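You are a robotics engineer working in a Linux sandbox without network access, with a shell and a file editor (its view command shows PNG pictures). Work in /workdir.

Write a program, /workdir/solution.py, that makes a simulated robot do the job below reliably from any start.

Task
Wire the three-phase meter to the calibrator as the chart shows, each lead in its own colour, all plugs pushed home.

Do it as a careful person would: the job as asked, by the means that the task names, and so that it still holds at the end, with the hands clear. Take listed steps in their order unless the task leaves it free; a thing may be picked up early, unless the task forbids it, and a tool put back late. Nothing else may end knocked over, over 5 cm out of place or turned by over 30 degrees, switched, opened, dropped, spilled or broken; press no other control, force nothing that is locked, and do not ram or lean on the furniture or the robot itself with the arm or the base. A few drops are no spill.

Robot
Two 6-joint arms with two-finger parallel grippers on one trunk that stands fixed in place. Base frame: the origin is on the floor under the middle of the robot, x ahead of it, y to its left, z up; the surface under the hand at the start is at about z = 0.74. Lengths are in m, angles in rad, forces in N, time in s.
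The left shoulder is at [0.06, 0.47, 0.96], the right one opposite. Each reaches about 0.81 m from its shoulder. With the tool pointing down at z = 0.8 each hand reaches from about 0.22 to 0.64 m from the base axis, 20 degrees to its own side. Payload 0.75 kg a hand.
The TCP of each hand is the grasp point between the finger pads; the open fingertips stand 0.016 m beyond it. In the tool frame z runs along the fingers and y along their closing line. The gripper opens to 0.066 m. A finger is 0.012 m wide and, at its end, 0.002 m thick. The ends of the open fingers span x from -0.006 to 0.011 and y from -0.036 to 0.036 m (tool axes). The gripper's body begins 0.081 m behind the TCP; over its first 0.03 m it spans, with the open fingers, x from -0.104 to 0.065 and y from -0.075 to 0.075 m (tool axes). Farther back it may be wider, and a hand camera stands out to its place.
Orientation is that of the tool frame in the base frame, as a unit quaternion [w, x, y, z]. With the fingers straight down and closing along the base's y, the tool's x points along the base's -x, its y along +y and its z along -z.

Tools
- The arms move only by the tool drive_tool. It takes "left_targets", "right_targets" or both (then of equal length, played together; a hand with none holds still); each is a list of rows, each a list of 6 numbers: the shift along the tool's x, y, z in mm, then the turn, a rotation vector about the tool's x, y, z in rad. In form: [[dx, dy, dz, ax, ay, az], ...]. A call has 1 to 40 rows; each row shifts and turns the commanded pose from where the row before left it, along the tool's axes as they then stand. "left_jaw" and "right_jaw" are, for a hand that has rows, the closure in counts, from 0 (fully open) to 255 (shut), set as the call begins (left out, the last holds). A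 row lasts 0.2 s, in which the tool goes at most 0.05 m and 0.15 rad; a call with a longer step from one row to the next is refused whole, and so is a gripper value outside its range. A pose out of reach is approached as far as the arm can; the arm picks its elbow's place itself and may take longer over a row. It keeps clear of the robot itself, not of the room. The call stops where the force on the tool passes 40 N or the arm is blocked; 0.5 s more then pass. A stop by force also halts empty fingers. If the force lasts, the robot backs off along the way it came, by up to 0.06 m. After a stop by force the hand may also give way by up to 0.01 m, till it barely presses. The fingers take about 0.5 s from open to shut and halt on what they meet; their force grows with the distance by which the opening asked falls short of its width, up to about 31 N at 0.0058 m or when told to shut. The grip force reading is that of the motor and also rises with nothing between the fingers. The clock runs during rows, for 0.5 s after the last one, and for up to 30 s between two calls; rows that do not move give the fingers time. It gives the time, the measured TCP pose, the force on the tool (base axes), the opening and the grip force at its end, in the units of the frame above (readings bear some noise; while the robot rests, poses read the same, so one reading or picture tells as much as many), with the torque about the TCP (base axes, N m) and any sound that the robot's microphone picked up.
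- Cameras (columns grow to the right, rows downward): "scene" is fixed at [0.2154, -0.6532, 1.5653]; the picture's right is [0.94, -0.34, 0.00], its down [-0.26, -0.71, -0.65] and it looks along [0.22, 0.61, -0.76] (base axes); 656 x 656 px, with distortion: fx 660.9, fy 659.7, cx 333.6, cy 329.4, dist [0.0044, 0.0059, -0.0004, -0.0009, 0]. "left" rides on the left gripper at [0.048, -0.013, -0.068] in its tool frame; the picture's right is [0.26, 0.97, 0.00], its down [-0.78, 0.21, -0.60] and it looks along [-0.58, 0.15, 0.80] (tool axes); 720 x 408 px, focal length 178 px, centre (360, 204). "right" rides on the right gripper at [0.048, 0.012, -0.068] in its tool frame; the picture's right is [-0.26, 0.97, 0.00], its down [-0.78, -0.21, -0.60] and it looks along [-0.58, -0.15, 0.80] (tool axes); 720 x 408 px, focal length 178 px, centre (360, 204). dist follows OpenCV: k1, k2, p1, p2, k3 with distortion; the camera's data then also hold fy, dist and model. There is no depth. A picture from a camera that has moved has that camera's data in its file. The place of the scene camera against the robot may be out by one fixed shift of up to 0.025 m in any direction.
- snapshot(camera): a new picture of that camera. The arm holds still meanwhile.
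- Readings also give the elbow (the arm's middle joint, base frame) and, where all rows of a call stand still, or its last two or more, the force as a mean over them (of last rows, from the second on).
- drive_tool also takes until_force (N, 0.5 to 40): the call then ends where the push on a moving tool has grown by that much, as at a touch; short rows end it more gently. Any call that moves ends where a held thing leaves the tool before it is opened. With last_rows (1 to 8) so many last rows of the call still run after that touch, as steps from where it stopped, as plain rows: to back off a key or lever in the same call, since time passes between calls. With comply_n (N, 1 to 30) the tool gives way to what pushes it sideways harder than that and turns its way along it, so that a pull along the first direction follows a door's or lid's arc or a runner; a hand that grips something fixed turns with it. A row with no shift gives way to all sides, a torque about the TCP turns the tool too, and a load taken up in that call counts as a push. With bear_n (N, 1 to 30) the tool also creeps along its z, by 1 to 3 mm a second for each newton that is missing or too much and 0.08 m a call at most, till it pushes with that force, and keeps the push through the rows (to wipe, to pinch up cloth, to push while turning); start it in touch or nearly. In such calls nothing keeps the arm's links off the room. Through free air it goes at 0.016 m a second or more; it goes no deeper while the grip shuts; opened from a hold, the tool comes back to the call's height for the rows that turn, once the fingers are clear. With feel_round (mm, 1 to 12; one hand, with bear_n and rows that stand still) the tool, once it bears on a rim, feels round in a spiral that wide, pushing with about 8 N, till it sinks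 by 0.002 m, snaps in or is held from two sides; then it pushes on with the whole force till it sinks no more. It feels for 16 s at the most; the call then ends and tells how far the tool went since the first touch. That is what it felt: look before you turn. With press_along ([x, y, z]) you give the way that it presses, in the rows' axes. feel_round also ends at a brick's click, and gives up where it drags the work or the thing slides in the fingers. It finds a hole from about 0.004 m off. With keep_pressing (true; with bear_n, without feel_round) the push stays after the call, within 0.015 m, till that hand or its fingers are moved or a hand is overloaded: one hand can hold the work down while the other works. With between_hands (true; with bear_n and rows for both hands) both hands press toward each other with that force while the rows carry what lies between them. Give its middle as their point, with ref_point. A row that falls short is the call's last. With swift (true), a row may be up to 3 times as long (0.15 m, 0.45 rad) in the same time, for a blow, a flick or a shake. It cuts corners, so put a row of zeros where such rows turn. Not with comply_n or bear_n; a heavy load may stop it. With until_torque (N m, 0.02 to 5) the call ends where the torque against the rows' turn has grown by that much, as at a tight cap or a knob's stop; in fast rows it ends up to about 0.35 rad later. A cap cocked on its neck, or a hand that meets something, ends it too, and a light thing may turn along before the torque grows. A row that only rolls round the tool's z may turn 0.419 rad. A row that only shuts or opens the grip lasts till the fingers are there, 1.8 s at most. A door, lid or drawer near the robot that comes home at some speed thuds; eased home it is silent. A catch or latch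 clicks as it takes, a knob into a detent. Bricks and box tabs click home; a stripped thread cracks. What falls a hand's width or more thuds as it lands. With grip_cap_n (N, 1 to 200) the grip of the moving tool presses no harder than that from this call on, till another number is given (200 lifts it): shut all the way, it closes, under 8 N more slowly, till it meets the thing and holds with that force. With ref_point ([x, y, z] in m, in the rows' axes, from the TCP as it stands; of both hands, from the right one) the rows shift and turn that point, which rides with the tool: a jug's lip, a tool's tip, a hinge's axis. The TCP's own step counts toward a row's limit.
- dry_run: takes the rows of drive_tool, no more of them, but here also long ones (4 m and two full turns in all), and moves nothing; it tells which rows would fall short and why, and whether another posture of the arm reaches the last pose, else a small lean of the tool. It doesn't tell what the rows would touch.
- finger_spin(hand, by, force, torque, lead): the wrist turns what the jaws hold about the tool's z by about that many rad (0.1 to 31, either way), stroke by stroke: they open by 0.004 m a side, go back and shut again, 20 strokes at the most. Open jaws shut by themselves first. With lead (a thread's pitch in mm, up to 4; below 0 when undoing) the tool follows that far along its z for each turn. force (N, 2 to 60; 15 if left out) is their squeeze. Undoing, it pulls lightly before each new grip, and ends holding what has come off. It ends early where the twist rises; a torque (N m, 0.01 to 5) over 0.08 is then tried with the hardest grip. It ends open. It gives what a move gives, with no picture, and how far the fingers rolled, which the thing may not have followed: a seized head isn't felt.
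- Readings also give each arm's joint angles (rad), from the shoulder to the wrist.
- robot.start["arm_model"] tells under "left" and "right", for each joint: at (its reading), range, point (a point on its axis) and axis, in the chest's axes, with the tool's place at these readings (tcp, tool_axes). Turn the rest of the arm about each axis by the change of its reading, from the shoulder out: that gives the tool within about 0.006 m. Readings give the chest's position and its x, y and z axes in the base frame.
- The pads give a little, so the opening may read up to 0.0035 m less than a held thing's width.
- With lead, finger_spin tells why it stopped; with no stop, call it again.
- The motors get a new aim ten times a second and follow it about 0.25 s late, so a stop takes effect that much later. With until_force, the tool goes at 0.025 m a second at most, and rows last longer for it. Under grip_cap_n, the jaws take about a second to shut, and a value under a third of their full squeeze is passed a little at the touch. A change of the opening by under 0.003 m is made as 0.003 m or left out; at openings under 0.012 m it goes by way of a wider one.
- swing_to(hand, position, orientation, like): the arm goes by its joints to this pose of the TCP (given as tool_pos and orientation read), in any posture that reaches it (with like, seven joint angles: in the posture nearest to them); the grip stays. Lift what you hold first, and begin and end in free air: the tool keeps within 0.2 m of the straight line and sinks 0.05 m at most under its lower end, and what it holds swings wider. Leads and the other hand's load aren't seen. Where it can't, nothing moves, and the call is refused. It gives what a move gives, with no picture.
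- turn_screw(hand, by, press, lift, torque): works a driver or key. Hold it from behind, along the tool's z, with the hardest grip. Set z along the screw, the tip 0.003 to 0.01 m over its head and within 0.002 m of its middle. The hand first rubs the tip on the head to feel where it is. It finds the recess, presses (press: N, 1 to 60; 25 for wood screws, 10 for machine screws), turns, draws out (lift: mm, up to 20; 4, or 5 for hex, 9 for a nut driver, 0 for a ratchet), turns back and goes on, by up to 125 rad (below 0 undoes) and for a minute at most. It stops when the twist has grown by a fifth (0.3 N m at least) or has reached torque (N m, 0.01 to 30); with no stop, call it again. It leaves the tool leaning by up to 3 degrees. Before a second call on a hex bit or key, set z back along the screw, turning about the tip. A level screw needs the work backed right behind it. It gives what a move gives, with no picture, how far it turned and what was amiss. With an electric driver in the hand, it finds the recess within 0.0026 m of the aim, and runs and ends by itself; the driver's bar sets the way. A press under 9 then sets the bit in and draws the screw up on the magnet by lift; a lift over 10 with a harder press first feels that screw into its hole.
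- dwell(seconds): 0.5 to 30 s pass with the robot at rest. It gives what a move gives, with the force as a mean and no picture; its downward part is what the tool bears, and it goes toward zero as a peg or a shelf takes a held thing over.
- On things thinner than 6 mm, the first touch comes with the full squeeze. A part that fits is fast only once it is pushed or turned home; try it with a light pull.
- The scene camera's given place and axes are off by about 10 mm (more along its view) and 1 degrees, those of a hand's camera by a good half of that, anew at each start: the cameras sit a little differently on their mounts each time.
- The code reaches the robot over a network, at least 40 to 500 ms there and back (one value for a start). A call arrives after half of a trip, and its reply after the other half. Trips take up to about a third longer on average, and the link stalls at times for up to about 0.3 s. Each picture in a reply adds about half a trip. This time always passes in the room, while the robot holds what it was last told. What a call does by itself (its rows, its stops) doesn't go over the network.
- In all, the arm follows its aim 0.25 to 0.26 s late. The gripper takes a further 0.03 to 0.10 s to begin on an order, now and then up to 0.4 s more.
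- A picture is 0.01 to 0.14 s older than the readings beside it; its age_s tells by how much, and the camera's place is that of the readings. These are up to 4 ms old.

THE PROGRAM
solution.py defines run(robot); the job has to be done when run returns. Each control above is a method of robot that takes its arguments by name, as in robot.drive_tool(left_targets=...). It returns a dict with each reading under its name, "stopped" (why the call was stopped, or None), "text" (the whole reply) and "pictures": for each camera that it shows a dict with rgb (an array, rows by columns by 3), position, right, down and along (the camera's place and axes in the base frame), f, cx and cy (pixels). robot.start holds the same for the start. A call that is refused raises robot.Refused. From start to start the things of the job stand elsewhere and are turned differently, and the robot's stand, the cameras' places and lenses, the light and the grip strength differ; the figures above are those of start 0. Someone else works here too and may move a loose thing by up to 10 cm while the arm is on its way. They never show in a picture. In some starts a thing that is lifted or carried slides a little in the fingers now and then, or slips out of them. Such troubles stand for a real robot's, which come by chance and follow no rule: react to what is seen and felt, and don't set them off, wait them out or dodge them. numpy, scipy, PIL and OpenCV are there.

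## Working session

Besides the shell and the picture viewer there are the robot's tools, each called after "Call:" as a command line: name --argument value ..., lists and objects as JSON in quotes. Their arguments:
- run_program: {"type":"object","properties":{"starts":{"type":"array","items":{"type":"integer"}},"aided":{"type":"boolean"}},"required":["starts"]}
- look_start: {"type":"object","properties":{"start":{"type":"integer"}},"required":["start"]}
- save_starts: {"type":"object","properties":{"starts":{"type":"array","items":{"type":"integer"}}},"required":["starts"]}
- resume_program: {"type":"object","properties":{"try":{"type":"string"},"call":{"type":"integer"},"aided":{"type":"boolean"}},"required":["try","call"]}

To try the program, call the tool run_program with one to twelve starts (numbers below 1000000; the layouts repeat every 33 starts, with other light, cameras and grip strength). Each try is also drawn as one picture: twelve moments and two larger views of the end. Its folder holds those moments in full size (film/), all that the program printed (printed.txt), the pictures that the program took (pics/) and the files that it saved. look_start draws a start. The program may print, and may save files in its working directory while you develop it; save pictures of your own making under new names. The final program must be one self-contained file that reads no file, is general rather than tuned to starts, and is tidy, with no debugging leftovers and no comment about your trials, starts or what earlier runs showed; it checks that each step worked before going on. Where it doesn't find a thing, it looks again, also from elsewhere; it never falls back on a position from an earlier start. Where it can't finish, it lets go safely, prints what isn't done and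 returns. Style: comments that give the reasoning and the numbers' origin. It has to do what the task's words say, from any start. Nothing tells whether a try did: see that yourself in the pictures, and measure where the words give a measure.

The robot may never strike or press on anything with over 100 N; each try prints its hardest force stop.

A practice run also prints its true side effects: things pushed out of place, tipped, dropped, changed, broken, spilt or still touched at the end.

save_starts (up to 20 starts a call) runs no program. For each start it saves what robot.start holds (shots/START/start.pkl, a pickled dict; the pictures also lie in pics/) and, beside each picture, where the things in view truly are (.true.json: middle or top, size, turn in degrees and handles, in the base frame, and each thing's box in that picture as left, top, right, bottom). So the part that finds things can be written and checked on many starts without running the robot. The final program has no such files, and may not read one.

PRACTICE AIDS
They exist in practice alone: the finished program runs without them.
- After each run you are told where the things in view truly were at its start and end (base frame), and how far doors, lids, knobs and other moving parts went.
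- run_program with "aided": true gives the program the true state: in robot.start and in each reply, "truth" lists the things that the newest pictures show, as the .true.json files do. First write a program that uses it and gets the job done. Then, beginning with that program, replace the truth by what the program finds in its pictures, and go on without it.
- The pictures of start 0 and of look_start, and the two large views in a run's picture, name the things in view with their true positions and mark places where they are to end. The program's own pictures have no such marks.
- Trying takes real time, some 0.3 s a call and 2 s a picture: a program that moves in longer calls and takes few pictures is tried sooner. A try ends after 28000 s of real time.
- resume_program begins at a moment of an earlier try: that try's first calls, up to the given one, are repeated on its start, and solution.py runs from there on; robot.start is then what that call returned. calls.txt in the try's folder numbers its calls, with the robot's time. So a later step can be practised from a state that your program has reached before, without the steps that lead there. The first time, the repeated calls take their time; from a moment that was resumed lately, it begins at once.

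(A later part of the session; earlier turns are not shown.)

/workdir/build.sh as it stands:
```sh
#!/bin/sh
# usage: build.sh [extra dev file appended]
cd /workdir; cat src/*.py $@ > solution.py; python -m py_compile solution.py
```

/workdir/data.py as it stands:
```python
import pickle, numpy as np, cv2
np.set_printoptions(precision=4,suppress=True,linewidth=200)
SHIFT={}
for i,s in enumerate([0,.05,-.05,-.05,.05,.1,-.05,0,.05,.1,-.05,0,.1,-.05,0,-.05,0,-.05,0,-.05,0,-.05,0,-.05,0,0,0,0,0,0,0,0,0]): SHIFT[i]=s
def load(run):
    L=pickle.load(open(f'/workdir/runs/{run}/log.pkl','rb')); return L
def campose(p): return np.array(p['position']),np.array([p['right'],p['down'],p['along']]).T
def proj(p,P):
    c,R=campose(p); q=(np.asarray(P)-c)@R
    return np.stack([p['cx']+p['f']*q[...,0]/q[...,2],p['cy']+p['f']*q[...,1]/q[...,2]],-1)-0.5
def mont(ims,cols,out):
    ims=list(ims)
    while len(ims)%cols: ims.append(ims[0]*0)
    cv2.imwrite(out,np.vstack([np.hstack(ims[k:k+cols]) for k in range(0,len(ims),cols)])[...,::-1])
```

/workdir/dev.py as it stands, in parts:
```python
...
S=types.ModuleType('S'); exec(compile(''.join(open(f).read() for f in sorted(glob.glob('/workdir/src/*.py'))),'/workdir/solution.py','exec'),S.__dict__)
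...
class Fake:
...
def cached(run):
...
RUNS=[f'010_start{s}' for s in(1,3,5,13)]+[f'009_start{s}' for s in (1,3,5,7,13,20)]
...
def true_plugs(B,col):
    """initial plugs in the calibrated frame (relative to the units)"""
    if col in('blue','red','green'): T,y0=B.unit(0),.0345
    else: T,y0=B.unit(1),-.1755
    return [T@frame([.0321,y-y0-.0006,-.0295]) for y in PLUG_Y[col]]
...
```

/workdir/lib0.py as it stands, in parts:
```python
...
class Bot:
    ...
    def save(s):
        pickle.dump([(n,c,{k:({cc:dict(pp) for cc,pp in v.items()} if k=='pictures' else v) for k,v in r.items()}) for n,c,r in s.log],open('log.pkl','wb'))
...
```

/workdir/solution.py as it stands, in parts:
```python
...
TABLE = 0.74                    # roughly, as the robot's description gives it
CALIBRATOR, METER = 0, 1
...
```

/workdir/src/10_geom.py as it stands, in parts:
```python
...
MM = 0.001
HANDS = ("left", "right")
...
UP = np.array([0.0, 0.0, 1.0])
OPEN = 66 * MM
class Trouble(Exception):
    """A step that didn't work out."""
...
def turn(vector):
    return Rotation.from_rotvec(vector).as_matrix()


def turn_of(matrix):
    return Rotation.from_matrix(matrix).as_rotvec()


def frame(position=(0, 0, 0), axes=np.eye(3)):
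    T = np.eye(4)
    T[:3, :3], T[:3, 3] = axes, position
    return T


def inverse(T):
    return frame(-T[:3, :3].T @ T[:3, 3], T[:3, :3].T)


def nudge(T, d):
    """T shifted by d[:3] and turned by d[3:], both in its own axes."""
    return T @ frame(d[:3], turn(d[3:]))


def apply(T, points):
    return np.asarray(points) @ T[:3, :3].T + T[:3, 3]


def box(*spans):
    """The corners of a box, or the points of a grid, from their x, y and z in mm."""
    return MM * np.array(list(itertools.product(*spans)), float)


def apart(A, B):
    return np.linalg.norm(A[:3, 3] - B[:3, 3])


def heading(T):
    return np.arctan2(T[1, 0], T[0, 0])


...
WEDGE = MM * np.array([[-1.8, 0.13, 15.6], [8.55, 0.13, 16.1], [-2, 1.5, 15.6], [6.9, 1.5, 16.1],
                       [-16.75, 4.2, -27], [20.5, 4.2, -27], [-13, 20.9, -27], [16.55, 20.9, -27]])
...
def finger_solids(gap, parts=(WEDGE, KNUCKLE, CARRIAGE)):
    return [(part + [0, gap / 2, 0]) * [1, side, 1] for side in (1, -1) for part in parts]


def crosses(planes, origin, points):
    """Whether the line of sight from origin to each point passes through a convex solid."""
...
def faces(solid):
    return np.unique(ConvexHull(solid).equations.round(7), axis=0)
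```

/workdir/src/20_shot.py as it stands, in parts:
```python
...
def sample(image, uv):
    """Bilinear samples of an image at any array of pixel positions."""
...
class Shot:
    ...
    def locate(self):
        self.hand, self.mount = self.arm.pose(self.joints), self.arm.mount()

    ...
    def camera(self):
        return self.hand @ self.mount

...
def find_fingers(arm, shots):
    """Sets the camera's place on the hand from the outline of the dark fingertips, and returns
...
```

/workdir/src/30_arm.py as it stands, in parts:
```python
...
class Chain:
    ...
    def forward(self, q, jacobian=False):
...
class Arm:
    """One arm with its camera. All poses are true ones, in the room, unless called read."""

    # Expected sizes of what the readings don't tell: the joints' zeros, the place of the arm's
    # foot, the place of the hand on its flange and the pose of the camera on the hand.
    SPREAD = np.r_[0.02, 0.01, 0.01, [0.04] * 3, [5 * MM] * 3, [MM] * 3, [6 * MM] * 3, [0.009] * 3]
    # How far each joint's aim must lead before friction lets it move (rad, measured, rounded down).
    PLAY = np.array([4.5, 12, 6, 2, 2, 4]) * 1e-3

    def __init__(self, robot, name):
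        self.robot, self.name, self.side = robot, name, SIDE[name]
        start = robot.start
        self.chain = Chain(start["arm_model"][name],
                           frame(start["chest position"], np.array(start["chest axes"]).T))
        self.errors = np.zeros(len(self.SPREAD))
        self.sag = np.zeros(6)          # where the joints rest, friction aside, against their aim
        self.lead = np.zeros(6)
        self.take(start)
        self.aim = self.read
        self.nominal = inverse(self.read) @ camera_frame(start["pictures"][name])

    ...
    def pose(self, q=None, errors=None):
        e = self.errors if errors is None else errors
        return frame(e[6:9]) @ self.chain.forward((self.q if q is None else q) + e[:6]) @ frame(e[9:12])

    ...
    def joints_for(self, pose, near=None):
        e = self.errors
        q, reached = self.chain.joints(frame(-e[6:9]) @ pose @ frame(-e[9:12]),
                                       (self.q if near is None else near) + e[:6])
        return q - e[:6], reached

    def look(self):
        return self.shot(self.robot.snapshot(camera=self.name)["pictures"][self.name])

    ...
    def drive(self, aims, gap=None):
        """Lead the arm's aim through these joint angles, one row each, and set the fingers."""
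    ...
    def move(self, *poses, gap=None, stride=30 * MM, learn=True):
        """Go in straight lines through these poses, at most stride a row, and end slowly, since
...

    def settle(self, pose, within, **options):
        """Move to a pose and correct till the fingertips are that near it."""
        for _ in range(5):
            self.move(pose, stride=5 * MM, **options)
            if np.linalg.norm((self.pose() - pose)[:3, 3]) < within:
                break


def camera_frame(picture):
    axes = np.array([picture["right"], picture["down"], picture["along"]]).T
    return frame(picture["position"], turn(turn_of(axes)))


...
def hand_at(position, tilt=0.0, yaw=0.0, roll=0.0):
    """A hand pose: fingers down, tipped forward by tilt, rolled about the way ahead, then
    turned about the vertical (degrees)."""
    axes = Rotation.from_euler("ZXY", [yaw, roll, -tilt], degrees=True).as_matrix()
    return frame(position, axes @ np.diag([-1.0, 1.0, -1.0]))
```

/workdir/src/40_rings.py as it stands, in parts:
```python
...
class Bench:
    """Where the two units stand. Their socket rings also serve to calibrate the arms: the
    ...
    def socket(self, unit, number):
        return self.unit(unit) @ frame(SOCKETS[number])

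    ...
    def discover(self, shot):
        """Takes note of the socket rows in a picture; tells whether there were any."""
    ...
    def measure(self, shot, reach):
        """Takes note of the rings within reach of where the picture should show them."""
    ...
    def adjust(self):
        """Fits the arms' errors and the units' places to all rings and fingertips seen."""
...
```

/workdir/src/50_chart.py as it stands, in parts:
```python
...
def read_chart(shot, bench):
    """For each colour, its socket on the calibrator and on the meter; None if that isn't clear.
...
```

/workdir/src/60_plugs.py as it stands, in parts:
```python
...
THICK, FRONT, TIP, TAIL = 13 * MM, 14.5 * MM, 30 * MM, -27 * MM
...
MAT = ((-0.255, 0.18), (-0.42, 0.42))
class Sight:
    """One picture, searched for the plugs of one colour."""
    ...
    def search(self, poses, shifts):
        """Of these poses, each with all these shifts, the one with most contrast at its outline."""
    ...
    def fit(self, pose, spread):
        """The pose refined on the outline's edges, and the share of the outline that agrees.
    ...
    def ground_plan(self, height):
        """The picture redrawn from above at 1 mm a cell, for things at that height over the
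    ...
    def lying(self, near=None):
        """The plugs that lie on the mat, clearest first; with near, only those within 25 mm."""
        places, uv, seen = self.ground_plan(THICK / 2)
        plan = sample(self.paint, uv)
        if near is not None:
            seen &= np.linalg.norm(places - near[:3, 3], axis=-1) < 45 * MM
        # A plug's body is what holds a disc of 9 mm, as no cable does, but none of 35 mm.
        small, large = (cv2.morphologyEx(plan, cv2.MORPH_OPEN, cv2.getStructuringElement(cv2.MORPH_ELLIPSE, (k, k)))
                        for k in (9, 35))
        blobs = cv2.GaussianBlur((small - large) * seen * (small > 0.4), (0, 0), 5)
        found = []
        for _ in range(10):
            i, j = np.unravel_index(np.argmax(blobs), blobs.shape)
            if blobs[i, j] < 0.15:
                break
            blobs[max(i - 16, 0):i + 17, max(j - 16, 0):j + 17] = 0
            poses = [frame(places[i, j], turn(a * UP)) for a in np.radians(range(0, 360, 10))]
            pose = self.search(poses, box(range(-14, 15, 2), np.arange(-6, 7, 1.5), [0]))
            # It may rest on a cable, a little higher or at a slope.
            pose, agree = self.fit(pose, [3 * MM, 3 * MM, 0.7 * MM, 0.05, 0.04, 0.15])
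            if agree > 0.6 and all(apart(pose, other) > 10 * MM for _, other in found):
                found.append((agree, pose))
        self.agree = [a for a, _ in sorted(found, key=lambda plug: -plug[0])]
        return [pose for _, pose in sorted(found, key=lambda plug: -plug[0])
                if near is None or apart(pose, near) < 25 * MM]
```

```bash
cd /workdir && python - <<'E'
s=open('src/30_arm.py').read()
s=s.replace('''    PLAY = np.array([4.5, 12, 6, 2, 2, 4]) * 1e-3
''','''    PLAY = np.array([4.5, 12, 6, 2, 2, 4]) * 1e-3
    STIFFNESS = 170.0       # N m per rad that a joint falls short of its aim (measured)
''')
s=s.replace("        self.aim = self.read\n","        self.aim, self.q_aim, self.q_rest = self.read, self.q, self.q\n")
s=s.replace('''    def look(self):''','''    def ease(self, pose):
        """How freely the arm can move at a pose: 0.08 at best, 0 when stretched or out of reach."""
        q, reached = self.joints_for(pose, self.q_rest)
        if not reached or q[4] < 0:     # past the straight wrist it would have to flip over
            return 0.0
        J = self.chain.forward(q, True)[1] * np.repeat([1, 0.25], 3)[:, None]
        return np.linalg.svd(J, compute_uv=False)[-1]

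    def look(self):''')
old=s[s.index("    def settle("):s.index("def camera_frame")]
new='''    def set_fingers(self, gap):
        self.drive([self.q_aim] * 3, gap)

    def press(self, pose, force, rows):
        """Aim for a pose, and past it by as much as it takes to bear on it with this force."""
        q = self.joints_for(pose)[0]
        torque = self.chain.forward(q, True)[1][:3].T @ force
        aim = q + self.lead * self.PLAY - self.sag + torque / self.STIFFNESS
        self.drive(list(np.linspace(self.q_aim, aim, rows + 1)[1:]) + [aim] * 3)

    def relax(self):
        """Stop bearing on anything, where the hand is."""
        self.lead[:] = 0
        self.press(self.pose(), np.zeros(3), 4)


'''
s=s.replace(old,new)
open('src/30_arm.py','w').write(s)

s=open('src/60_plugs.py').read()
s=s.replace("if agree > 0.6 and","if agree > 0.72 and")
s+='''
    def clutter(self):
        """From above, at 1 mm a cell: 1 where something thin lies or the mat ends, 0.3 where unseen."""
        _, uv, seen = self.ground_plan(2 * MM)
        plan = cv2.GaussianBlur(sample(self.shot.rgb, uv), (0, 0), 1).astype(np.uint8)
        bare = cv2.medianBlur(plan, 21).astype(np.float32)
        hue = bare / self.grey
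        marked = (np.abs(plan / (bare + 1) - 1).max(2) > 0.15) | (hue.max(2) > 1.2 * hue.min(2))
        return np.where(seen, marked, 0.3).astype(np.float32)
'''
open('src/60_plugs.py','w').write(s)
E
cat > src/70_plan.py <<'E'


# ------------------------------------------------------- choosing how to hold

GAP = 23 * MM       # leaves 4 to 5 mm both to the plug and to neighbours 28 mm away
# Above the fingers: their rail, its motor and the camera, within the bounds given for the gripper.
HOUSING = [box((-35, 35), (-75, 75), (-81, -111)), box((-104, -35), (-35, 35), (-81, -140)),
           box((35, 65), (-30, 30), (-58, -90))]
SKIN = np.unique(np.vstack([np.linspace(a, b, 9) for solid in finger_solids(GAP) + HOUSING
                            for a, b in itertools.combinations(solid, 2)]).round(4), axis=0)
PLUG_BOX = box((TAIL / MM, FRONT / MM), (-6.5, 6.5), (-6.5, 6.5))
# What stands beyond the ends of the table isn't known, so the hands keep off a wall there.
WALLS = [box((-300, 300), (side * 422, side * 700), (0, 90)) for side in (1, -1)]
FLOOR = box((-400, 400), (-700, 700), (-50, 0))


def clearance(hand, obstacles):
    """The least distance from a hand to any of these boxes, each given by a frame and corners."""
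    least = np.inf
    for T, corners in obstacles:
        points = apply(inverse(T) @ hand, SKIN)
        out = np.maximum(corners.min(0) - points, points - corners.max(0))
        least = min(least, (np.linalg.norm(out.clip(0), axis=1) + out.max(1).clip(None, 0)).min())
    return least


def awkwardness(arm, hand, obstacles):
    """What speaks against a pose, on a scale where 10 is fair; infinite if it is no good."""
    ease = arm.ease(hand)
    room = clearance(hand, obstacles) if ease > 0.04 else 0
    if room < 1 * MM:
        return np.inf
    roll = np.degrees(np.arcsin(hand[2, 1]))
    return 0.3 * abs(roll) + 600 * max(0.065 - ease, 0) + 2 * max(7 - room / MM, 0)


def hand_on(plug, tilt, roll, mat):
    """The hand round a plug on the mat: the fingertips 1.2 mm over the mat at their lowest,
    and 2 mm behind the body's middle, which keeps them off the panel later."""
    axes = hand_at((0, 0, 0), tilt, np.degrees(heading(plug)), roll)[:3, :3]
    lowest = (np.vstack(finger_solids(GAP, [WEDGE])) @ axes[2]).min()
    floor = max(mat, plug[2, 3] - THICK / 2)
    pad = np.array([2.5 * MM, 0, 0])
    pad[2] = (lowest + THICK / 2 - 1.2 * MM - axes[2, 0] * pad[0]) / axes[2, 2]
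    return frame(np.r_[apply(plug, [-2 * MM, 0, 0])[:2], floor + THICK / 2] - axes @ pad, axes)


def grip_of(hand, plug):
    """A plug's pose in the hand once the fingers have centred it and laid it flat between them."""
    local = inverse(hand) @ plug
    along = local[:3, 0] * [1, 0, 1] / np.hypot(local[0, 0], local[2, 0])
    return frame(local[:3, 3] * [1, 0, 1], np.c_[along, [0, 1, 0], np.cross(along, [0, 1, 0])])


def best_hold(arm, grip, target, obstacles):
    """(awkwardness, hand) that bring a held plug to target; it may roll about its own axis."""
    hands = [target @ frame(axes=turn([roll, 0, 0])) @ inverse(grip) for roll in np.radians(range(-24, 25, 6))]
    return min(((awkwardness(arm, hand, obstacles), hand) for hand in hands), key=lambda pair: pair[0])


def best_grasp(arm, plug, target, obstacles, mat):
    """(awkwardness, hand) to take a plug up in such a way that it can be brought to target."""
    best = (np.inf, None)
    for tilt in (22, 30, 14, 4):    # at about 20 degrees the fingers' front is parallel to a panel
        hands = [hand_on(plug, tilt, roll, mat) for roll in range(-18, 19, 6)]
        cost, hand = min(((awkwardness(arm, hand, obstacles), hand) for hand in hands), key=lambda pair: pair[0])
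        cost += 0.25 * abs(tilt - 22)
        if cost < best[0] and target is not None:
            cost += best_hold(arm, grip_of(hand, plug), target, obstacles)[0]
        if cost < best[0]:
            best = (cost, hand)
    return best


def backed(hand, distance):
    """The hand drawn back along its fingers."""
    return hand @ frame((0, 0, -distance))


def lifted(hand, height):
    return frame(height * UP) @ hand
E
cat > src/80_job.py <<'E'


# -------------------------------------------------------------------- the job

PUSH = 26.0         # N: push fits take up to 24; the fingers hold about 30 along the plug
SLACK = 0.31        # how far apart the plugs of a 0.4 m lead can be before one drags the other


class Job:
    def __init__(self, robot):
        self.arms = [Arm(robot, name) for name in HANDS]
        self.bench = Bench()
        self.wiring = {}                                # colour: socket on each unit
        self.seated = set()                             # (colour, unit)
        self.loose = {colour: [] for colour in COLOURS}     # plugs where they were last seen
        self.working = None

    # ------------------------------------------------------------ getting about

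    def park(self, arm):
        """Up and out to its own side, clear of the table and of the other arm."""
        now = arm.pose()
        arm.move(lifted(now, max(TABLE + 0.19 - now[2, 3], 0)), hand_at((0.33, 0.33 * arm.side, 1.02), 10))

    def use(self, arm):
        """One arm works at a time."""
        if self.working not in (arm, None):
            self.park(self.working)
        self.working = arm

    def travel(self, arm, hand, gap=None):
        """Takes an empty hand over everything on the table (0.09 m high at most) to a pose."""
        self.use(arm)
        now, level = arm.pose(), self.bench.mat + 0.13
        arm.move(lifted(now, max(level - now[2, 3], 0)), lifted(hand, max(level - hand[2, 3], 0)), hand, gap=gap)

    def carry(self, arm, hand):
        """Takes a plug to a pose in front of the units, low, so that its lead stays on the mat,
        yet over the plugs in their sockets."""
        middle = self.bench.middle

        def in_front(pose):
            x, _, z = apply(inverse(middle), pose[:3, 3])
            return frame(middle[:3, :3] @ [min(-0.10 - x, 0), 0, max(0.08 - z, 0)]) @ pose

        now = arm.pose()
        arm.move(lifted(now, in_front(now)[2, 3] - now[2, 3]), in_front(now), in_front(hand), hand, stride=18 * MM)

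    def obstacles(self, but=None):
        middle = self.bench.middle
        plugs = [self.home(*end) for end in self.seated] + sum(self.loose.values(), [])
        return ([(self.bench.unit(unit), CASES[unit]) for unit in self.bench.places]
                + [(middle, wall) for wall in WALLS]
                + [(plug, PLUG_BOX) for plug in plugs if but is None or apart(plug, but) > 12 * MM])

    def home(self, colour, unit):
        """The pose of a plug that is pushed home."""
        return self.bench.socket(unit, self.wiring[colour][unit]) @ frame((-FRONT - 2.5 * MM, 0, 0))

    # ------------------------------------------------------------------ looking

    def calibrate(self, arm):
        """Finds the camera's place on the hand, the units, and the errors of the arm's readings."""
        bench, side = self.bench, arm.side
        self.use(arm)
        for attempt, place in enumerate([(0.40, 0.12, 0.88), (0.38, 0.04, 0.88), (0.40, 0.2, 0.88)]):
            arm.move(hand_at(np.multiply(place, (1, side, 1))), gap=40 * MM)
            shots = [arm.look()]
            arm.set_fingers(27 * MM)
            try:
                bench.fingers[arm] = find_fingers(arm, shots + [arm.look()])
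                break
            except Trouble:
                if attempt == 2:
                    raise
        seen = False
        for x, y, z, yaw in ((0.41, 0.02, 0.87, 0), (0.39, 0.04, 0.9, -25), (0.39, 0.1, 0.9, 25),
                             (0.36, 0.0, 0.92, 0), (0.42, 0.2, 0.88, 0)):
            arm.move(hand_at((x, side * y, z), 50, side * yaw), gap=OPEN)
            if bench.discover(arm.look()):
                seen = True
                bench.adjust()
            if seen and len(bench.places) == 2:
                break
        else:
            raise Trouble(f"the {arm.name} camera doesn't find both rows of sockets")
        # Views that turn every joint a good deal: distance from the panels, y, height, tilt, yaw, roll.
        views = [(0.10, 0.10, 0.18, 45, -30, 0), (0.10, 0.0, 0.11, 30, 30, 0), (0.08, 0.05, 0.09, 25, 0, -25),
                 (0.08, 0.12, 0.09, 25, 0, 20), (0.055, 0.08, 0.09, 5, 0, 0), (0.065, 0.16, 0.08, 35, -40, 0),
                 (0.12, 0.03, 0.07, 30, -50, 0), (0.065, 0.04, 0.08, 25, 0, 0), (0.09, 0.22, 0.08, 25, -20, 0)]
        shots = []
        for back, y, z, tilt, yaw, roll in views:
            hand = hand_at((bench.middle[0, 3] - back, side * y, bench.mat + z), tilt, side * yaw, side * roll)
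            if arm.ease(hand) > 0.02:
                arm.move(hand)
                shots.append(arm.look())
                bench.measure(shots[-1], 12 * MM if len(shots) < 5 else 6 * MM)
                bench.adjust()
        for shot in shots:
            shot.locate()
            bench.measure(shot, 3 * MM)
        misfit = np.concatenate([r for shot, r in bench.adjust().items() if shot.arm is arm])
        note("calibrated", arm.name, len(misfit) // 2, np.percentile(np.abs(misfit), [50, 90]), arm.errors * 1000)
        if (np.abs(misfit) < 0.7).sum() < 40:
            raise Trouble(f"the {arm.name} camera's views of the sockets don't agree")

    def learn_wiring(self):
        """Reads the chart till two views agree."""
        bench, readings = self.bench, []
        for arm in self.arms[::-1] if self.working is self.arms[1] else self.arms:
            for back, y, z, tilt in ((0.025, 0.02, 0.25, 60), (0.05, 0.0, 0.28, 62), (0.04, 0.07, 0.26, 55)):
                self.travel(arm, hand_at((bench.middle[0, 3] - back, arm.side * y, bench.mat + z), tilt), OPEN)
                wiring = read_chart(arm.look(), bench)
                note("chart", wiring)
                if wiring and wiring in readings:
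                    self.wiring = wiring
                    return
                readings.append(wiring)
        raise Trouble("the chart can't be read")

    def overlook(self, point, arm=None):
        """A picture of the mat round a point, from as near as a hand gets to being over it."""
        if arm is None:
            arm = self.working if abs(point[1]) < 0.06 else self.arms[int(point[1] < 0)]
        for short in np.arange(0, 0.3, 0.02):
            hand = hand_at((point[0] - 0.02 - short / 2, point[1] + np.sign(arm.side * 0.3 - point[1]) * short / 2,
                            self.bench.mat + 0.135), 0)
            if arm.ease(hand) > 0.04:
                break
        self.travel(arm, hand, OPEN)
        return arm.look()

    def spot_plugs(self, shot, colour):
        """Updates the loose plugs of a colour from a picture; returns those that it shows."""
        eye = shot.camera[:3, 3]
        plugs = [plug for plug in Sight(shot, self.bench, colour).lying()
                 if not any(crosses(faces(apply(self.home(*end), 1.5 * PLUG_BOX)), eye, plug[:3, 3])
                            for end in self.seated)]
        return plugs

    def find(self, colour, count):
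        """So many loose plugs of a colour: sought where they were last seen, then all over."""
        middle = self.bench.middle
        points = [plug[:3, 3] for plug in self.loose[colour]]
        sweep = [apply(middle, (x, y, 0)) for x in (-0.13, 0.03) for y in np.arange(-0.33, 0.34, 0.11)
                 if x < 0 or abs(y) > 0.25]
        sweep.sort(key=lambda point: min((np.linalg.norm(point - last) for last in points), default=point[1]))
        found = []
        for point in points + sweep:
            if any(np.linalg.norm(plug[:3, 3] - point) < 15 * MM for plug in found):
                continue
            for plug in self.spot_plugs(self.overlook(point), colour):
                if all(apart(plug, other) > 12 * MM for other in found):
                    found.append(plug)
            if len(found) >= count:
                self.loose[colour] = sorted(found[:count], key=lambda plug: -plug[1, 3])
                note("found", colour, *self.loose[colour])
                return self.loose[colour]
        raise Trouble(f"a {colour} plug isn't to be found")

    def list_leads(self):
        """The colours in the order to work in: side by side, the lead nearest the units first,
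        so that none is drawn across another that still waits."""
        middle = self.bench.middle
        for side in (1, -1):
            for y in (0.29, 0.35):
                shot = self.overlook(apply(middle, (0.02, side * y, 0)))
                for colour in COLOURS:
                    self.loose[colour] += [plug for plug in self.spot_plugs(shot, colour)
                                           if all(apart(plug, other) > 12 * MM for other in self.loose[colour])]

        def turn_of_lead(colour):
            y = np.mean([apply(inverse(middle), plug[:3, 3])[1] for plug in self.loose[colour]] or [-1])
            return y < 0, abs(y)

        return sorted(COLOURS, key=turn_of_lead)

    # ------------------------------------------------------------------ handling

    def pick(self, arm, colour, plug, hand, target):
        """Takes a plug up from the mat; returns its pose in the hand."""
        bench = self.bench
        self.travel(arm, backed(hand, 45 * MM), 30 * MM)
        arm.move(backed(hand, 30 * MM), stride=5 * MM)
        seen = Sight(arm.look(), bench, colour).lying(near=plug)
        if not seen:
            raise Trouble(f"the {colour} plug isn't where it was seen")
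        note("close", colour, seen[0], inverse(plug) @ seen[0])
        plug = seen[0]
        cost, closer = best_grasp(arm, plug, target, self.obstacles(but=plug), bench.mat)
        if cost == np.inf:
            raise Trouble(f"there is no room to take the {colour} plug")
        if np.linalg.norm(turn_of(closer[:3, :3].T @ hand[:3, :3])) > 0.08 or apart(closer, hand) > 5 * MM:
            arm.move(backed(closer, 30 * MM), stride=8 * MM)
        # Short steps in one direction, since each tells where the joints come to rest.
        for height in (22, 14, 7):
            arm.move(backed(closer, height * MM), gap=GAP, stride=5 * MM)
        arm.move(closer, stride=4 * MM, learn=False)
        miss = apply(inverse(closer), arm.pose()[:3, 3])
        note("down", miss * 1000, arm.force, "tilt/roll", np.degrees(np.arcsin(closer[2, :2])), cost)
        if miss[2] < -4 * MM:
            arm.move(backed(closer, 35 * MM), stride=8 * MM, learn=False)
            raise Trouble(f"the fingers met something beside the {colour} plug")
        arm.set_fingers(0)
        grip = grip_of(arm.pose(), plug)
        width = arm.gap
        note("shut", width, grip)
        if not THICK - 3.5 * MM < width < THICK + 1 * MM:
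            arm.set_fingers(GAP)
            arm.move(backed(closer, 35 * MM), stride=8 * MM, learn=False)
            raise Trouble(f"the fingers shut to {width / MM:.1f} mm on the {colour} plug")
        self.loose[colour] = [other for other in self.loose[colour] if apart(other, plug) > 12 * MM]
        arm.move(backed(closer, 35 * MM), stride=8 * MM, learn=False)
        return grip

    def check_grip(self, arm, colour, grip):
        """The held plug's pose in the hand as the camera shows it: it may have slid or fallen."""
        if arm.gap < 3 * MM:
            raise Trouble(f"the {colour} plug has slipped out of the fingers")
        shot = arm.look()
        sight, expected = Sight(shot, self.bench, colour), shot.hand @ grip
        plug, agree = sight.fit(expected, [2 * MM, 0.3 * MM, 1 * MM, 0.02, 0.05, 0.01])
        note("in hand", colour, inverse(expected) @ plug, agree, arm.gap)
        if agree < 0.75:
            poses = [nudge(expected, [0, 0, 0, 0, pitch, 0]) for pitch in np.radians(range(-40, 41, 4))]
            start = sight.search(poses, box(range(-16, 17), [0], range(-8, 9)))
            other = sight.fit(start, [2 * MM, 0.3 * MM, 2 * MM, 0.02, 0.08, 0.01])
            note("in hand 2", colour, inverse(expected) @ other[0], other[1])
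            plug, agree = max((plug, agree), other, key=lambda pair: pair[1])
        if agree < 0.5:
            raise Trouble(f"the {colour} plug isn't seen between the fingers")
        return inverse(shot.hand) @ plug

    def insert(self, arm, colour, unit, grip):
        home = self.home(colour, unit)
        way = home[:3, 0]

        def short(distance, height=0.0):
            return frame(height * UP - distance * way) @ hand

        hand = best_hold(arm, grip, home, self.obstacles())[1]
        self.carry(arm, short(75 * MM, 25 * MM))
        grip = self.check_grip(arm, colour, grip)
        cost, hand = best_hold(arm, grip, home, self.obstacles())
        if cost == np.inf:
            raise Trouble(f"the {colour} plug sits too badly in the fingers to be put in")
        # The pin is 15 mm long: glide up to 4 mm from the panel, then half of it in, gently.
        arm.move(short(45 * MM, 8 * MM), stride=8 * MM)
        for distance in (36, 30, 25, 20):
            arm.move(short(distance * MM), stride=5 * MM)
            note("glide", inverse(home) @ arm.pose() @ grip, arm.force)
        arm.press(short(6 * MM), 3 * way, 5)
        left = (hand - arm.pose())[:3, 3] @ way
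        note("enter", inverse(home) @ arm.pose() @ grip, arm.force, "tilt/roll", np.degrees(np.arcsin(hand[2, :2])), cost)
        if left > 11 * MM:
            arm.move(short(35 * MM), stride=5 * MM, learn=False)
            raise Trouble(f"the {colour} plug's pin missed its socket")
        force = 0.8 * PUSH * way
        for rows in (8, 3, 3, 3):
            arm.press(hand, force, rows)
            note("push", inverse(home) @ arm.pose() @ grip, arm.force, force)
            if -arm.force @ way > PUSH - 2:
                break
            force = force + 0.8 * (PUSH * way + arm.force)
        arm.relax()
        note("relaxed", inverse(home) @ arm.pose() @ grip, arm.force)
        arm.set_fingers(GAP - 2 * MM)
        arm.move(backed(arm.pose(), 30 * MM), stride=6 * MM, learn=False)
        arm.move(frame(-20 * MM * way) @ backed(hand, 35 * MM), gap=45 * MM, stride=8 * MM)
        sight = Sight(arm.look(), self.bench, colour)
        start = sight.search([home], box(np.arange(-18, 3, 0.5), [0], [0]))
        plug, agree = sight.fit(start, [2 * MM, 0.3 * MM, 0.3 * MM, 0.2, 0.03, 0.03])
        note("seated", colour, unit, inverse(home) @ plug, agree)
        self.seated.add((colour, unit))

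    def lay(self, arm, colour, grip, spot):
        hand = best_hold(arm, grip, spot, self.obstacles())[1]
        self.carry(arm, lifted(hand, 40 * MM))
        grip = self.check_grip(arm, colour, grip)
        hand = best_hold(arm, grip, spot, self.obstacles())[1]
        hand = lifted(hand, max(MM - clearance(hand, [(self.bench.middle, FLOOR)]), 0))
        arm.move(lifted(hand, 12 * MM), stride=8 * MM)
        arm.move(hand, stride=4 * MM, learn=False)
        note("laid", colour, arm.pose() @ grip, arm.force)
        arm.set_fingers(GAP)
        arm.move(backed(hand, 35 * MM), stride=8 * MM, learn=False)
        self.loose[colour].append(spot)

    # ------------------------------------------------------------------ deciding

    def who_takes(self, plug, target):
        """(awkwardness, hand, arm) of the best way to take a plug to target in one go."""
        obstacles = self.obstacles(but=plug)
        return min((best_grasp(arm, plug, target, obstacles, self.bench.mat) + (arm,) for arm in self.arms),
                   key=lambda way: way[0])

    def choose_spot(self, arm, colour, plug, home, other):
        """Where on the mat to lay a plug for the arm that reaches its socket."""
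        middle = self.bench.middle
        shot = self.overlook((middle[0, 3] - 0.15, 0.0, 0), arm)
        clutter = Sight(shot, self.bench, colour).clutter()
        onward = np.sign(home[1, 3] - plug[1, 3])
        print_of_hand = box(range(-26, 31, 2), range(-20, 21, 2), [0])
        weight = np.exp(-0.5 * (print_of_hand[:, :2] ** 2).sum(1) / (16 * MM) ** 2)
        spots = []
        for x, y, yaw in itertools.product(np.arange(-0.2, -0.095, 0.01), np.arange(-0.14, 0.141, 0.01), range(-60, 61, 15)):
            spot = frame((middle[0, 3] + x, y, self.bench.mat + THICK / 2), turn(np.radians(yaw) * UP))
            cells = (apply(inverse(middle) @ spot, print_of_hand)[:, 1::-1] - [MAT[1][0], MAT[0][0]]) / MM
            covered = sample(clutter, cells) @ weight / weight.sum()
            drag = max(apart(spot, other) - SLACK, 0)
            spots.append((250 * covered + 150 * drag + 0.15 * abs(yaw - 35 * onward), covered, spot))
        best = (np.inf, None)
        obstacles = self.obstacles(but=plug)
        hand = best_grasp(arm, plug, None, obstacles, self.bench.mat)[1]
        for cost, covered, spot in sorted(spots, key=lambda entry: entry[0]):
            if cost > best[0] - 8:
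                break
            # Let go, the plug turns a little with its lead: leave room for that.
            taker = self.arms[1 - self.arms.index(arm)] if arm.ease(hand_at(home[:3, 3], 25, 0, 10 * -arm.side)) < 0.04 else arm
            turned = [hand_on(nudge(spot, [0, 0, 0, 0, 0, a]), 22, -6 * taker.side, self.bench.mat) for a in (-0.45, 0.45)]
            ease = min(taker.ease(h) for h in turned)
            if ease > 0.04:
                cost += 600 * max(0.065 - ease, 0) + best_hold(arm, grip_of(hand, plug), spot, obstacles)[0]
                if cost < best[0]:
                    best = (cost, spot, covered)
        if best[1] is None:
            raise Trouble(f"there is no place to lay the {colour} plug")
        note("spot", best[1], best[0], best[2], clutter=clutter)
        return best[1]

    def step(self, colour):
        """Moves one plug of a lead: into its socket if it can, else within reach of the other arm."""
        units = sorted((unit for unit in (CALIBRATOR, METER) if (colour, unit) not in self.seated),
                       key=lambda unit: -self.bench.unit(unit)[1, 3])
        # The left plug goes to the left unit, so that the lead isn't crossed over itself.
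        plugs = dict(zip(units, self.find(colour, len(units))))
        options = []
        for unit, plug in plugs.items():
            home, other = self.home(colour, unit), plugs.get(1 - unit, self.home(colour, 1 - unit))
            crossing = len(units) == 2 and (home[1, 3] - other[1, 3]) * (1 if unit == units[0] else -1) < -0.06
            aside = len(units) == 2 and apply(inverse(self.bench.middle), other[:3, 3])[0] > -0.06
            dragging = aside and apart(home, other) > SLACK
            cost, hand, arm = self.who_takes(plug, home)
            rank = 0 if cost < np.inf and not (crossing or dragging) else 1 if cost == np.inf else 2
            options.append(((rank, crossing, apart(home, other)), unit, plug, home, other, hand, arm))
        (rank, _, _), unit, plug, home, other, hand, arm = min(options, key=lambda option: option[0])
        note("step", colour, unit, [option[0] for option in options], arm.name)
        if rank != 1:
            self.insert(arm, colour, unit, self.pick(arm, colour, plug, hand, home))
            return
        cost, hand, arm = self.who_takes(plug, None)
        if cost == np.inf:
            raise Trouble(f"no hand can take the {colour} plug where it lies")
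        spot = self.choose_spot(arm, colour, plug, home, other)
        hand = best_grasp(arm, plug, spot, self.obstacles(but=plug), self.bench.mat)[1]
        self.lay(arm, colour, self.pick(arm, colour, plug, hand, spot), spot)

    def prepare(self):
        self.park(self.arms[0])
        for arm in self.arms[::-1]:
            self.calibrate(arm)
        self.learn_wiring()
        self.order = self.list_leads()
        note("order", self.order, [len(v) for v in self.loose.values()])

    def wire(self, colour):
        for _ in range(6):
            if {(colour, CALIBRATOR), (colour, METER)} <= self.seated:
                return
            checkpoint(self)
            try:
                self.step(colour)
            except Trouble as trouble:
                print(trouble)
                note("TROUBLE", trouble)
                return
E
cat > tmp/devhook.py <<'E'


# ---- development only
import pickle, time, traceback, os
np.set_printoptions(precision=2, suppress=True, linewidth=250)
DEV = {"calls": 0, "t": 0.0, "shots": [], "log": None, "robot": None, "start": None}


def fmt(v):
    if isinstance(v, np.ndarray) and v.shape == (4, 4):
        r = np.degrees(turn_of(v[:3, :3]))
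        return "<%.1f %.1f %.1f | %.1f %.1f %.1f>" % (*(v[:3, 3] * 1000), *r)
    if isinstance(v, float):
        return "%.4g" % v
    return str(v)


def note(*a, **k):
    if DEV["log"] is None:
        DEV["log"] = open("note.txt", "w")
    DEV["log"].write("%d %.0fs " % (DEV["calls"], DEV["t"]) + " ".join(fmt(v) for v in a) + "\n")
    DEV["log"].flush()
    for n, v in k.items():
        np.save("%s_%d.npy" % (n, DEV["calls"]), v)


class Spy:
    def __init__(self, robot):
        self.robot, self.start, self.Refused = robot, robot.start, robot.Refused

    def __getattr__(self, name):
        def call(**k):
            DEV["calls"] += 1
            r = getattr(self.robot, name)(**k)
            DEV["t"] = r.get("time_s", DEV["t"])
            extra = [l for l in r["text"].split("\n") if l and not l.startswith(("left", "right", "chest", "time"))]
            if extra and name != "snapshot":
                note("TEXT", extra)
            if r.get("truth") and name == "snapshot":
                DEV["truth"] = r["truth"]
            return r
        return call


_look = Arm.look


def look(self):
    picture = self.robot.snapshot(camera=self.name)["pictures"][self.name]
    shot = self.shot(picture)
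    job = DEV.get("job")
    pickle.dump(dict(hand=self.name, picture=dict(picture), q=self.q, gap=self.gap, errors=self.errors.copy(),
                     places=dict(job.bench.places), seated=set(job.seated), truth=DEV.pop("truth", None)),
                open("shot_%04d.pkl" % DEV["calls"], "wb"))
    return shot


Arm.look = look
KEEP = ("errors", "sag", "lead", "aim", "q_aim", "q", "read", "gap", "force")


def checkpoint(job):
    state = dict(arms=[{k: getattr(a, k) for k in KEEP} for a in job.arms], places=job.bench.places, start=DEV["start"],
                 job={k: v for k, v in job.__dict__.items() if k not in ("arms", "bench", "working")},
                 working=job.working and job.working.name, calls=DEV["calls"])
    pickle.dump(state, open("state_%04d.pkl" % DEV["calls"], "wb"))
    note("checkpoint")


def dev_job(robot, state=None):
    spy = Spy(robot)
    if state:
        state = pickle.load(open(state, "rb"))
        spy.start = state["start"]
    DEV["start"] = {k: ({c: dict(p) for c, p in v.items()} if k == "pictures" else v) for k, v in spy.start.items()}
    pickle.dump(DEV["start"], open("start.pkl", "wb"))
    job = DEV["job"] = Job(spy)
    if state:
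        for a, s in zip(job.arms, state["arms"]):
            a.__dict__.update(s)
        job.bench.places = state["places"]
        job.__dict__.update(state["job"])
        job.working = {a.name: a for a in job.arms}.get(state["working"])
        DEV["calls"] = state["calls"]
    return job
E
cat > tmp/run1.py <<'E'


def run(robot):
    job = dev_job(robot)
    try:
        job.prepare()
        for colour in job.order[:2]:
            job.wire(colour)
        checkpoint(job)
        job.overlook((0.42, 0.0, 0))
        job.park(job.working)
    except Exception:
        note(traceback.format_exc())
        print(traceback.format_exc()[-300:])
E
./build.sh tmp/devhook.py tmp/run1.py
cat > tmp/t3.py <<'E'
import sys; sys.path.insert(0,'/workdir')
from dev import *
S.note=lambda *a,**k:None
for run in RUNS[:3]:
    arms,shots,B=cached(run)
    J=Job(Fake(load(run)[0][2])); J.arms=[arms['left'],arms['right']]; J.bench=B
    J.wiring={'red': (0, 1), 'yellow': (1, 3), 'blue': (2, 4), 'black': (3, 0), 'green': (4, 5), 'white': (5, 2)}
    J.loose={c:true_plugs(B,c) for c in COLOURS}
    for c in COLOURS:
        out=[]
        for u,p in enumerate(J.loose[c]):
            t=time.time(); cost,hand,arm=J.who_takes(p,None); c2,h2,a2=J.who_takes(p,J.home(c,u))
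            out.append('%s %.0f t/r %s room %.1f | direct %.0f %s %.1fs'%(arm.name[0],cost,np.degrees(np.arcsin(hand[2,:2])).round(0) if hand is not None else None,clearance(hand,J.obstacles(but=p))*1e3 if hand is not None else -1,c2,np.degrees(np.arcsin(h2[2,:2])).round(0) if h2 is not None else None,time.time()-t))
        print(run,c,out)
print(len(SKIN))
E
python tmp/t3.py
```

```text
010_start1 red ['l 9 t/r [-14.   0.] room 3.7 | direct 9 [-14.   0.] 0.7s', 'l 8 t/r [-22.   0.] room 2.9 | direct inf None 0.7s']
010_start1 yellow ['r 13 t/r [-14.   6.] room 2.5 | direct inf None 0.8s', 'r 9 t/r [-14.   0.] room 3.6 | direct 9 [-14.   0.] 0.7s']
010_start1 green ['l 8 t/r [-22.   0.] room 2.9 | direct 10 [-22.   0.] 0.7s', 'l 12 t/r [-22.  -6.] room 1.7 | direct inf None 0.7s']
010_start1 blue ['l 11 t/r [-4.  0.] room 3.7 | direct 13 [-14.   6.] 0.7s', 'l 11 t/r [-4.  0.] room 3.7 | direct inf None 0.7s']
010_start1 white ['r 9 t/r [-14.   0.] room 3.6 | direct 14 [-14.   0.] 0.7s', 'r 9 t/r [-14.   0.] room 3.6 | direct 9 [-14.   0.] 0.6s']
010_start1 black ['r 11 t/r [-4.  0.] room 3.7 | direct 37 [-22.  -6.] 0.7s', 'r 11 t/r [-4.  0.] room 3.7 | direct 15 [-14.  -6.] 0.6s']
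010_start3 red ['l 8 t/r [-22.   0.] room 2.8 | direct 8 [-22.   0.] 0.6s', 'l 8 t/r [-22.   0.] room 2.8 | direct inf None 0.8s']
010_start3 yellow ['r 13 t/r [-14.   6.] room 2.5 | direct 26 [-14.   6.] 0.8s', 'r 9 t/r [-14.   0.] room 3.7 | direct 9 [-14.   0.] 0.7s']
010_start3 green ['l 8 t/r [-22.   0.] room 2.8 | direct 24 [-30.   0.] 0.8s', 'l 13 t/r [-22.  -6.] room 1.5 | direct inf None 0.7s']
010_start3 blue ['l 11 t/r [-4.  0.] room 3.7 | direct 20 [-14.   6.] 0.7s', 'l 11 t/r [-4.  0.] room 3.7 | direct inf None 0.7s']
010_start3 white ['r 9 t/r [-14.   0.] room 3.7 | direct 9 [-14.   0.] 0.6s', 'r 9 t/r [-14.   0.] room 3.7 | direct 9 [-14.   0.] 0.6s']
010_start3 black ['r 11 t/r [-4.  0.] room 3.7 | direct 16 [-14.  -6.] 0.7s', 'r 11 t/r [-4.  0.] room 3.7 | direct 13 [-14.  -6.] 0.6s']
010_start5 red ['l 9 t/r [-14.   0.] room 3.7 | direct 9 [-14.   0.] 0.8s', 'l 9 t/r [-14.   0.] room 3.7 | direct 21 [-22.   6.] 0.8s']
010_start5 yellow ['r 13 t/r [-22.   6.] room 1.5 | direct inf None 0.8s', 'r 8 t/r [-22.   0.] room 2.8 | direct 8 [-22.   0.] 1.0s']
010_start5 green ['l 9 t/r [-14.   0.] room 3.7 | direct 9 [-14.   0.] 0.7s', 'l 13 t/r [-14.  -6.] room 2.5 | direct inf None 0.8s']
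010_start5 blue ['l 11 t/r [-4.  0.] room 3.7 | direct 13 [-14.   6.] 0.7s', 'l 11 t/r [-4.  0.] room 3.7 | direct inf None 0.8s']
010_start5 white ['r 8 t/r [-22.   0.] room 2.8 | direct 22 [-22.   0.] 0.8s', 'r 8 t/r [-22.   0.] room 2.8 | direct 8 [-22.   0.] 0.7s']
010_start5 black ['r 11 t/r [-4.  0.] room 3.7 | direct inf None 0.8s', 'r 11 t/r [-4.  0.] room 3.7 | direct 20 [-14.  -6.] 0.7s']
2970
```

```bash
cd /workdir && python - <<'E'
s=open('src/70_plan.py').read()
old=s[s.index("def clearance("):s.index("def hand_on(")]
new='''def clearance(hand, T, corners):
    """The distance from a hand to a box whose corners are given in the frame T."""
    points = apply(inverse(T) @ hand, SKIN)
    out = np.maximum(corners.min(0) - points, points - corners.max(0))
    return (np.linalg.norm(out.clip(0), axis=1) + out.max(1).clip(None, 0)).min()


def awkwardness(arm, hand, obstacles):
    """What speaks against a pose, on a scale where 10 is fair; infinite if it is no good.
    An obstacle is a frame, a box in it and the room that the hand had better leave it."""
    ease = arm.ease(hand)
    if ease < 0.04:
        return np.inf
    cost = 0.3 * abs(np.degrees(np.arcsin(hand[2, 1]))) + 600 * max(0.065 - ease, 0)
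    for T, corners, wanted in obstacles:
        if corners is not PLUG_BOX or apart(T, hand) < 0.13:
            room = clearance(hand, T, corners)
            cost += 2 * max(wanted - room, 0) / MM if room > wanted / 4 else np.inf
    return cost


'''
s=s.replace(old,new).replace("cost += 0.25 * abs(tilt - 22)","cost += 0.4 * abs(tilt - 22)")
open('src/70_plan.py','w').write(s)
s=open('src/80_job.py').read()
s=s.replace('''        return ([(self.bench.unit(unit), CASES[unit]) for unit in self.bench.places]
                + [(middle, wall) for wall in WALLS]
                + [(plug, PLUG_BOX) for plug in plugs if but is None or apart(plug, but) > 12 * MM])''','''        return ([(self.bench.unit(unit), CASES[unit], 8 * MM) for unit in self.bench.places]
                + [(middle, wall, 6 * MM) for wall in WALLS]
                + [(plug, PLUG_BOX, 3 * MM) for plug in plugs if but is None or apart(plug, but) > 12 * MM])''')
s=s.replace("clearance(hand, [(self.bench.middle, FLOOR)])","clearance(hand, self.bench.middle, FLOOR)")
open('src/80_job.py','w').write(s)
s=open('tmp/t3.py').read()
s=s.replace("clearance(hand,J.obstacles(but=p))","min(clearance(hand,*o[:2]) for o in J.obstacles(but=p)[:4])")
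open('tmp/t3.py','w').write(s)
E
python tmp/t3.py | head -12; ./build.sh tmp/devhook.py tmp/run1.py
```

```text
010_start1 red ['l 3 t/r [-22.   0.] room 22.1 | direct 3 [-22.   0.] 0.5s', 'l 0 t/r [-22.   0.] room 15.8 | direct inf None 0.7s']
010_start1 yellow ['r 10 t/r [-14.  12.] room 10.1 | direct inf None 0.6s', 'r 3 t/r [-14.   0.] room 23.3 | direct 3 [-14.   0.] 0.5s']
010_start1 green ['l 6 t/r [-22.   0.] room 5.3 | direct 8 [-22.   0.] 0.6s', 'l 10 t/r [-14. -12.] room 9.9 | direct inf None 0.6s']
010_start1 blue ['l 7 t/r [-14.   6.] room 5.6 | direct 7 [-14.   6.] 0.5s', 'l 6 t/r [-14.   6.] room 8.3 | direct inf None 0.7s']
010_start1 white ['r 3 t/r [-14.   0.] room 27.8 | direct 9 [-14.   0.] 0.6s', 'r 3 t/r [-14.   0.] room 21.9 | direct 3 [-14.   0.] 0.5s']
010_start1 black ['r 6 t/r [-14.  -6.] room 8.3 | direct 37 [-22.  -6.] 0.6s', 'r 7 t/r [-14.  -6.] room 5.8 | direct 8 [-14.  -6.] 0.5s']
010_start3 red ['l 1 t/r [-22.   0.] room 22.0 | direct 1 [-22.   0.] 0.5s', 'l 1 t/r [-22.   0.] room 15.8 | direct inf None 0.7s']
010_start3 yellow ['r 10 t/r [-14.  12.] room 10.1 | direct 24 [-14.  12.] 0.6s', 'r 3 t/r [-14.   0.] room 23.4 | direct 3 [-14.   0.] 0.5s']
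010_start3 green ['l 5 t/r [-22.  -6.] room 13.4 | direct 20 [-30.   0.] 0.7s', 'l 10 t/r [-14. -12.] room 9.9 | direct inf None 0.7s']
010_start3 blue ['l 7 t/r [-14.   6.] room 5.7 | direct 14 [-14.   6.] 0.6s', 'l 6 t/r [-14.   6.] room 8.3 | direct inf None 0.7s']
010_start3 white ['r 3 t/r [-14.   0.] room 27.8 | direct 3 [-14.   0.] 0.5s', 'r 3 t/r [-14.   0.] room 21.8 | direct 3 [-14.   0.] 0.6s']
010_start3 black ['r 6 t/r [-14.  -6.] room 8.2 | direct 10 [-14.  -6.] 0.6s', 'r 7 t/r [-14.  -6.] room 5.6 | direct 7 [-14.  -6.] 0.5s']
```

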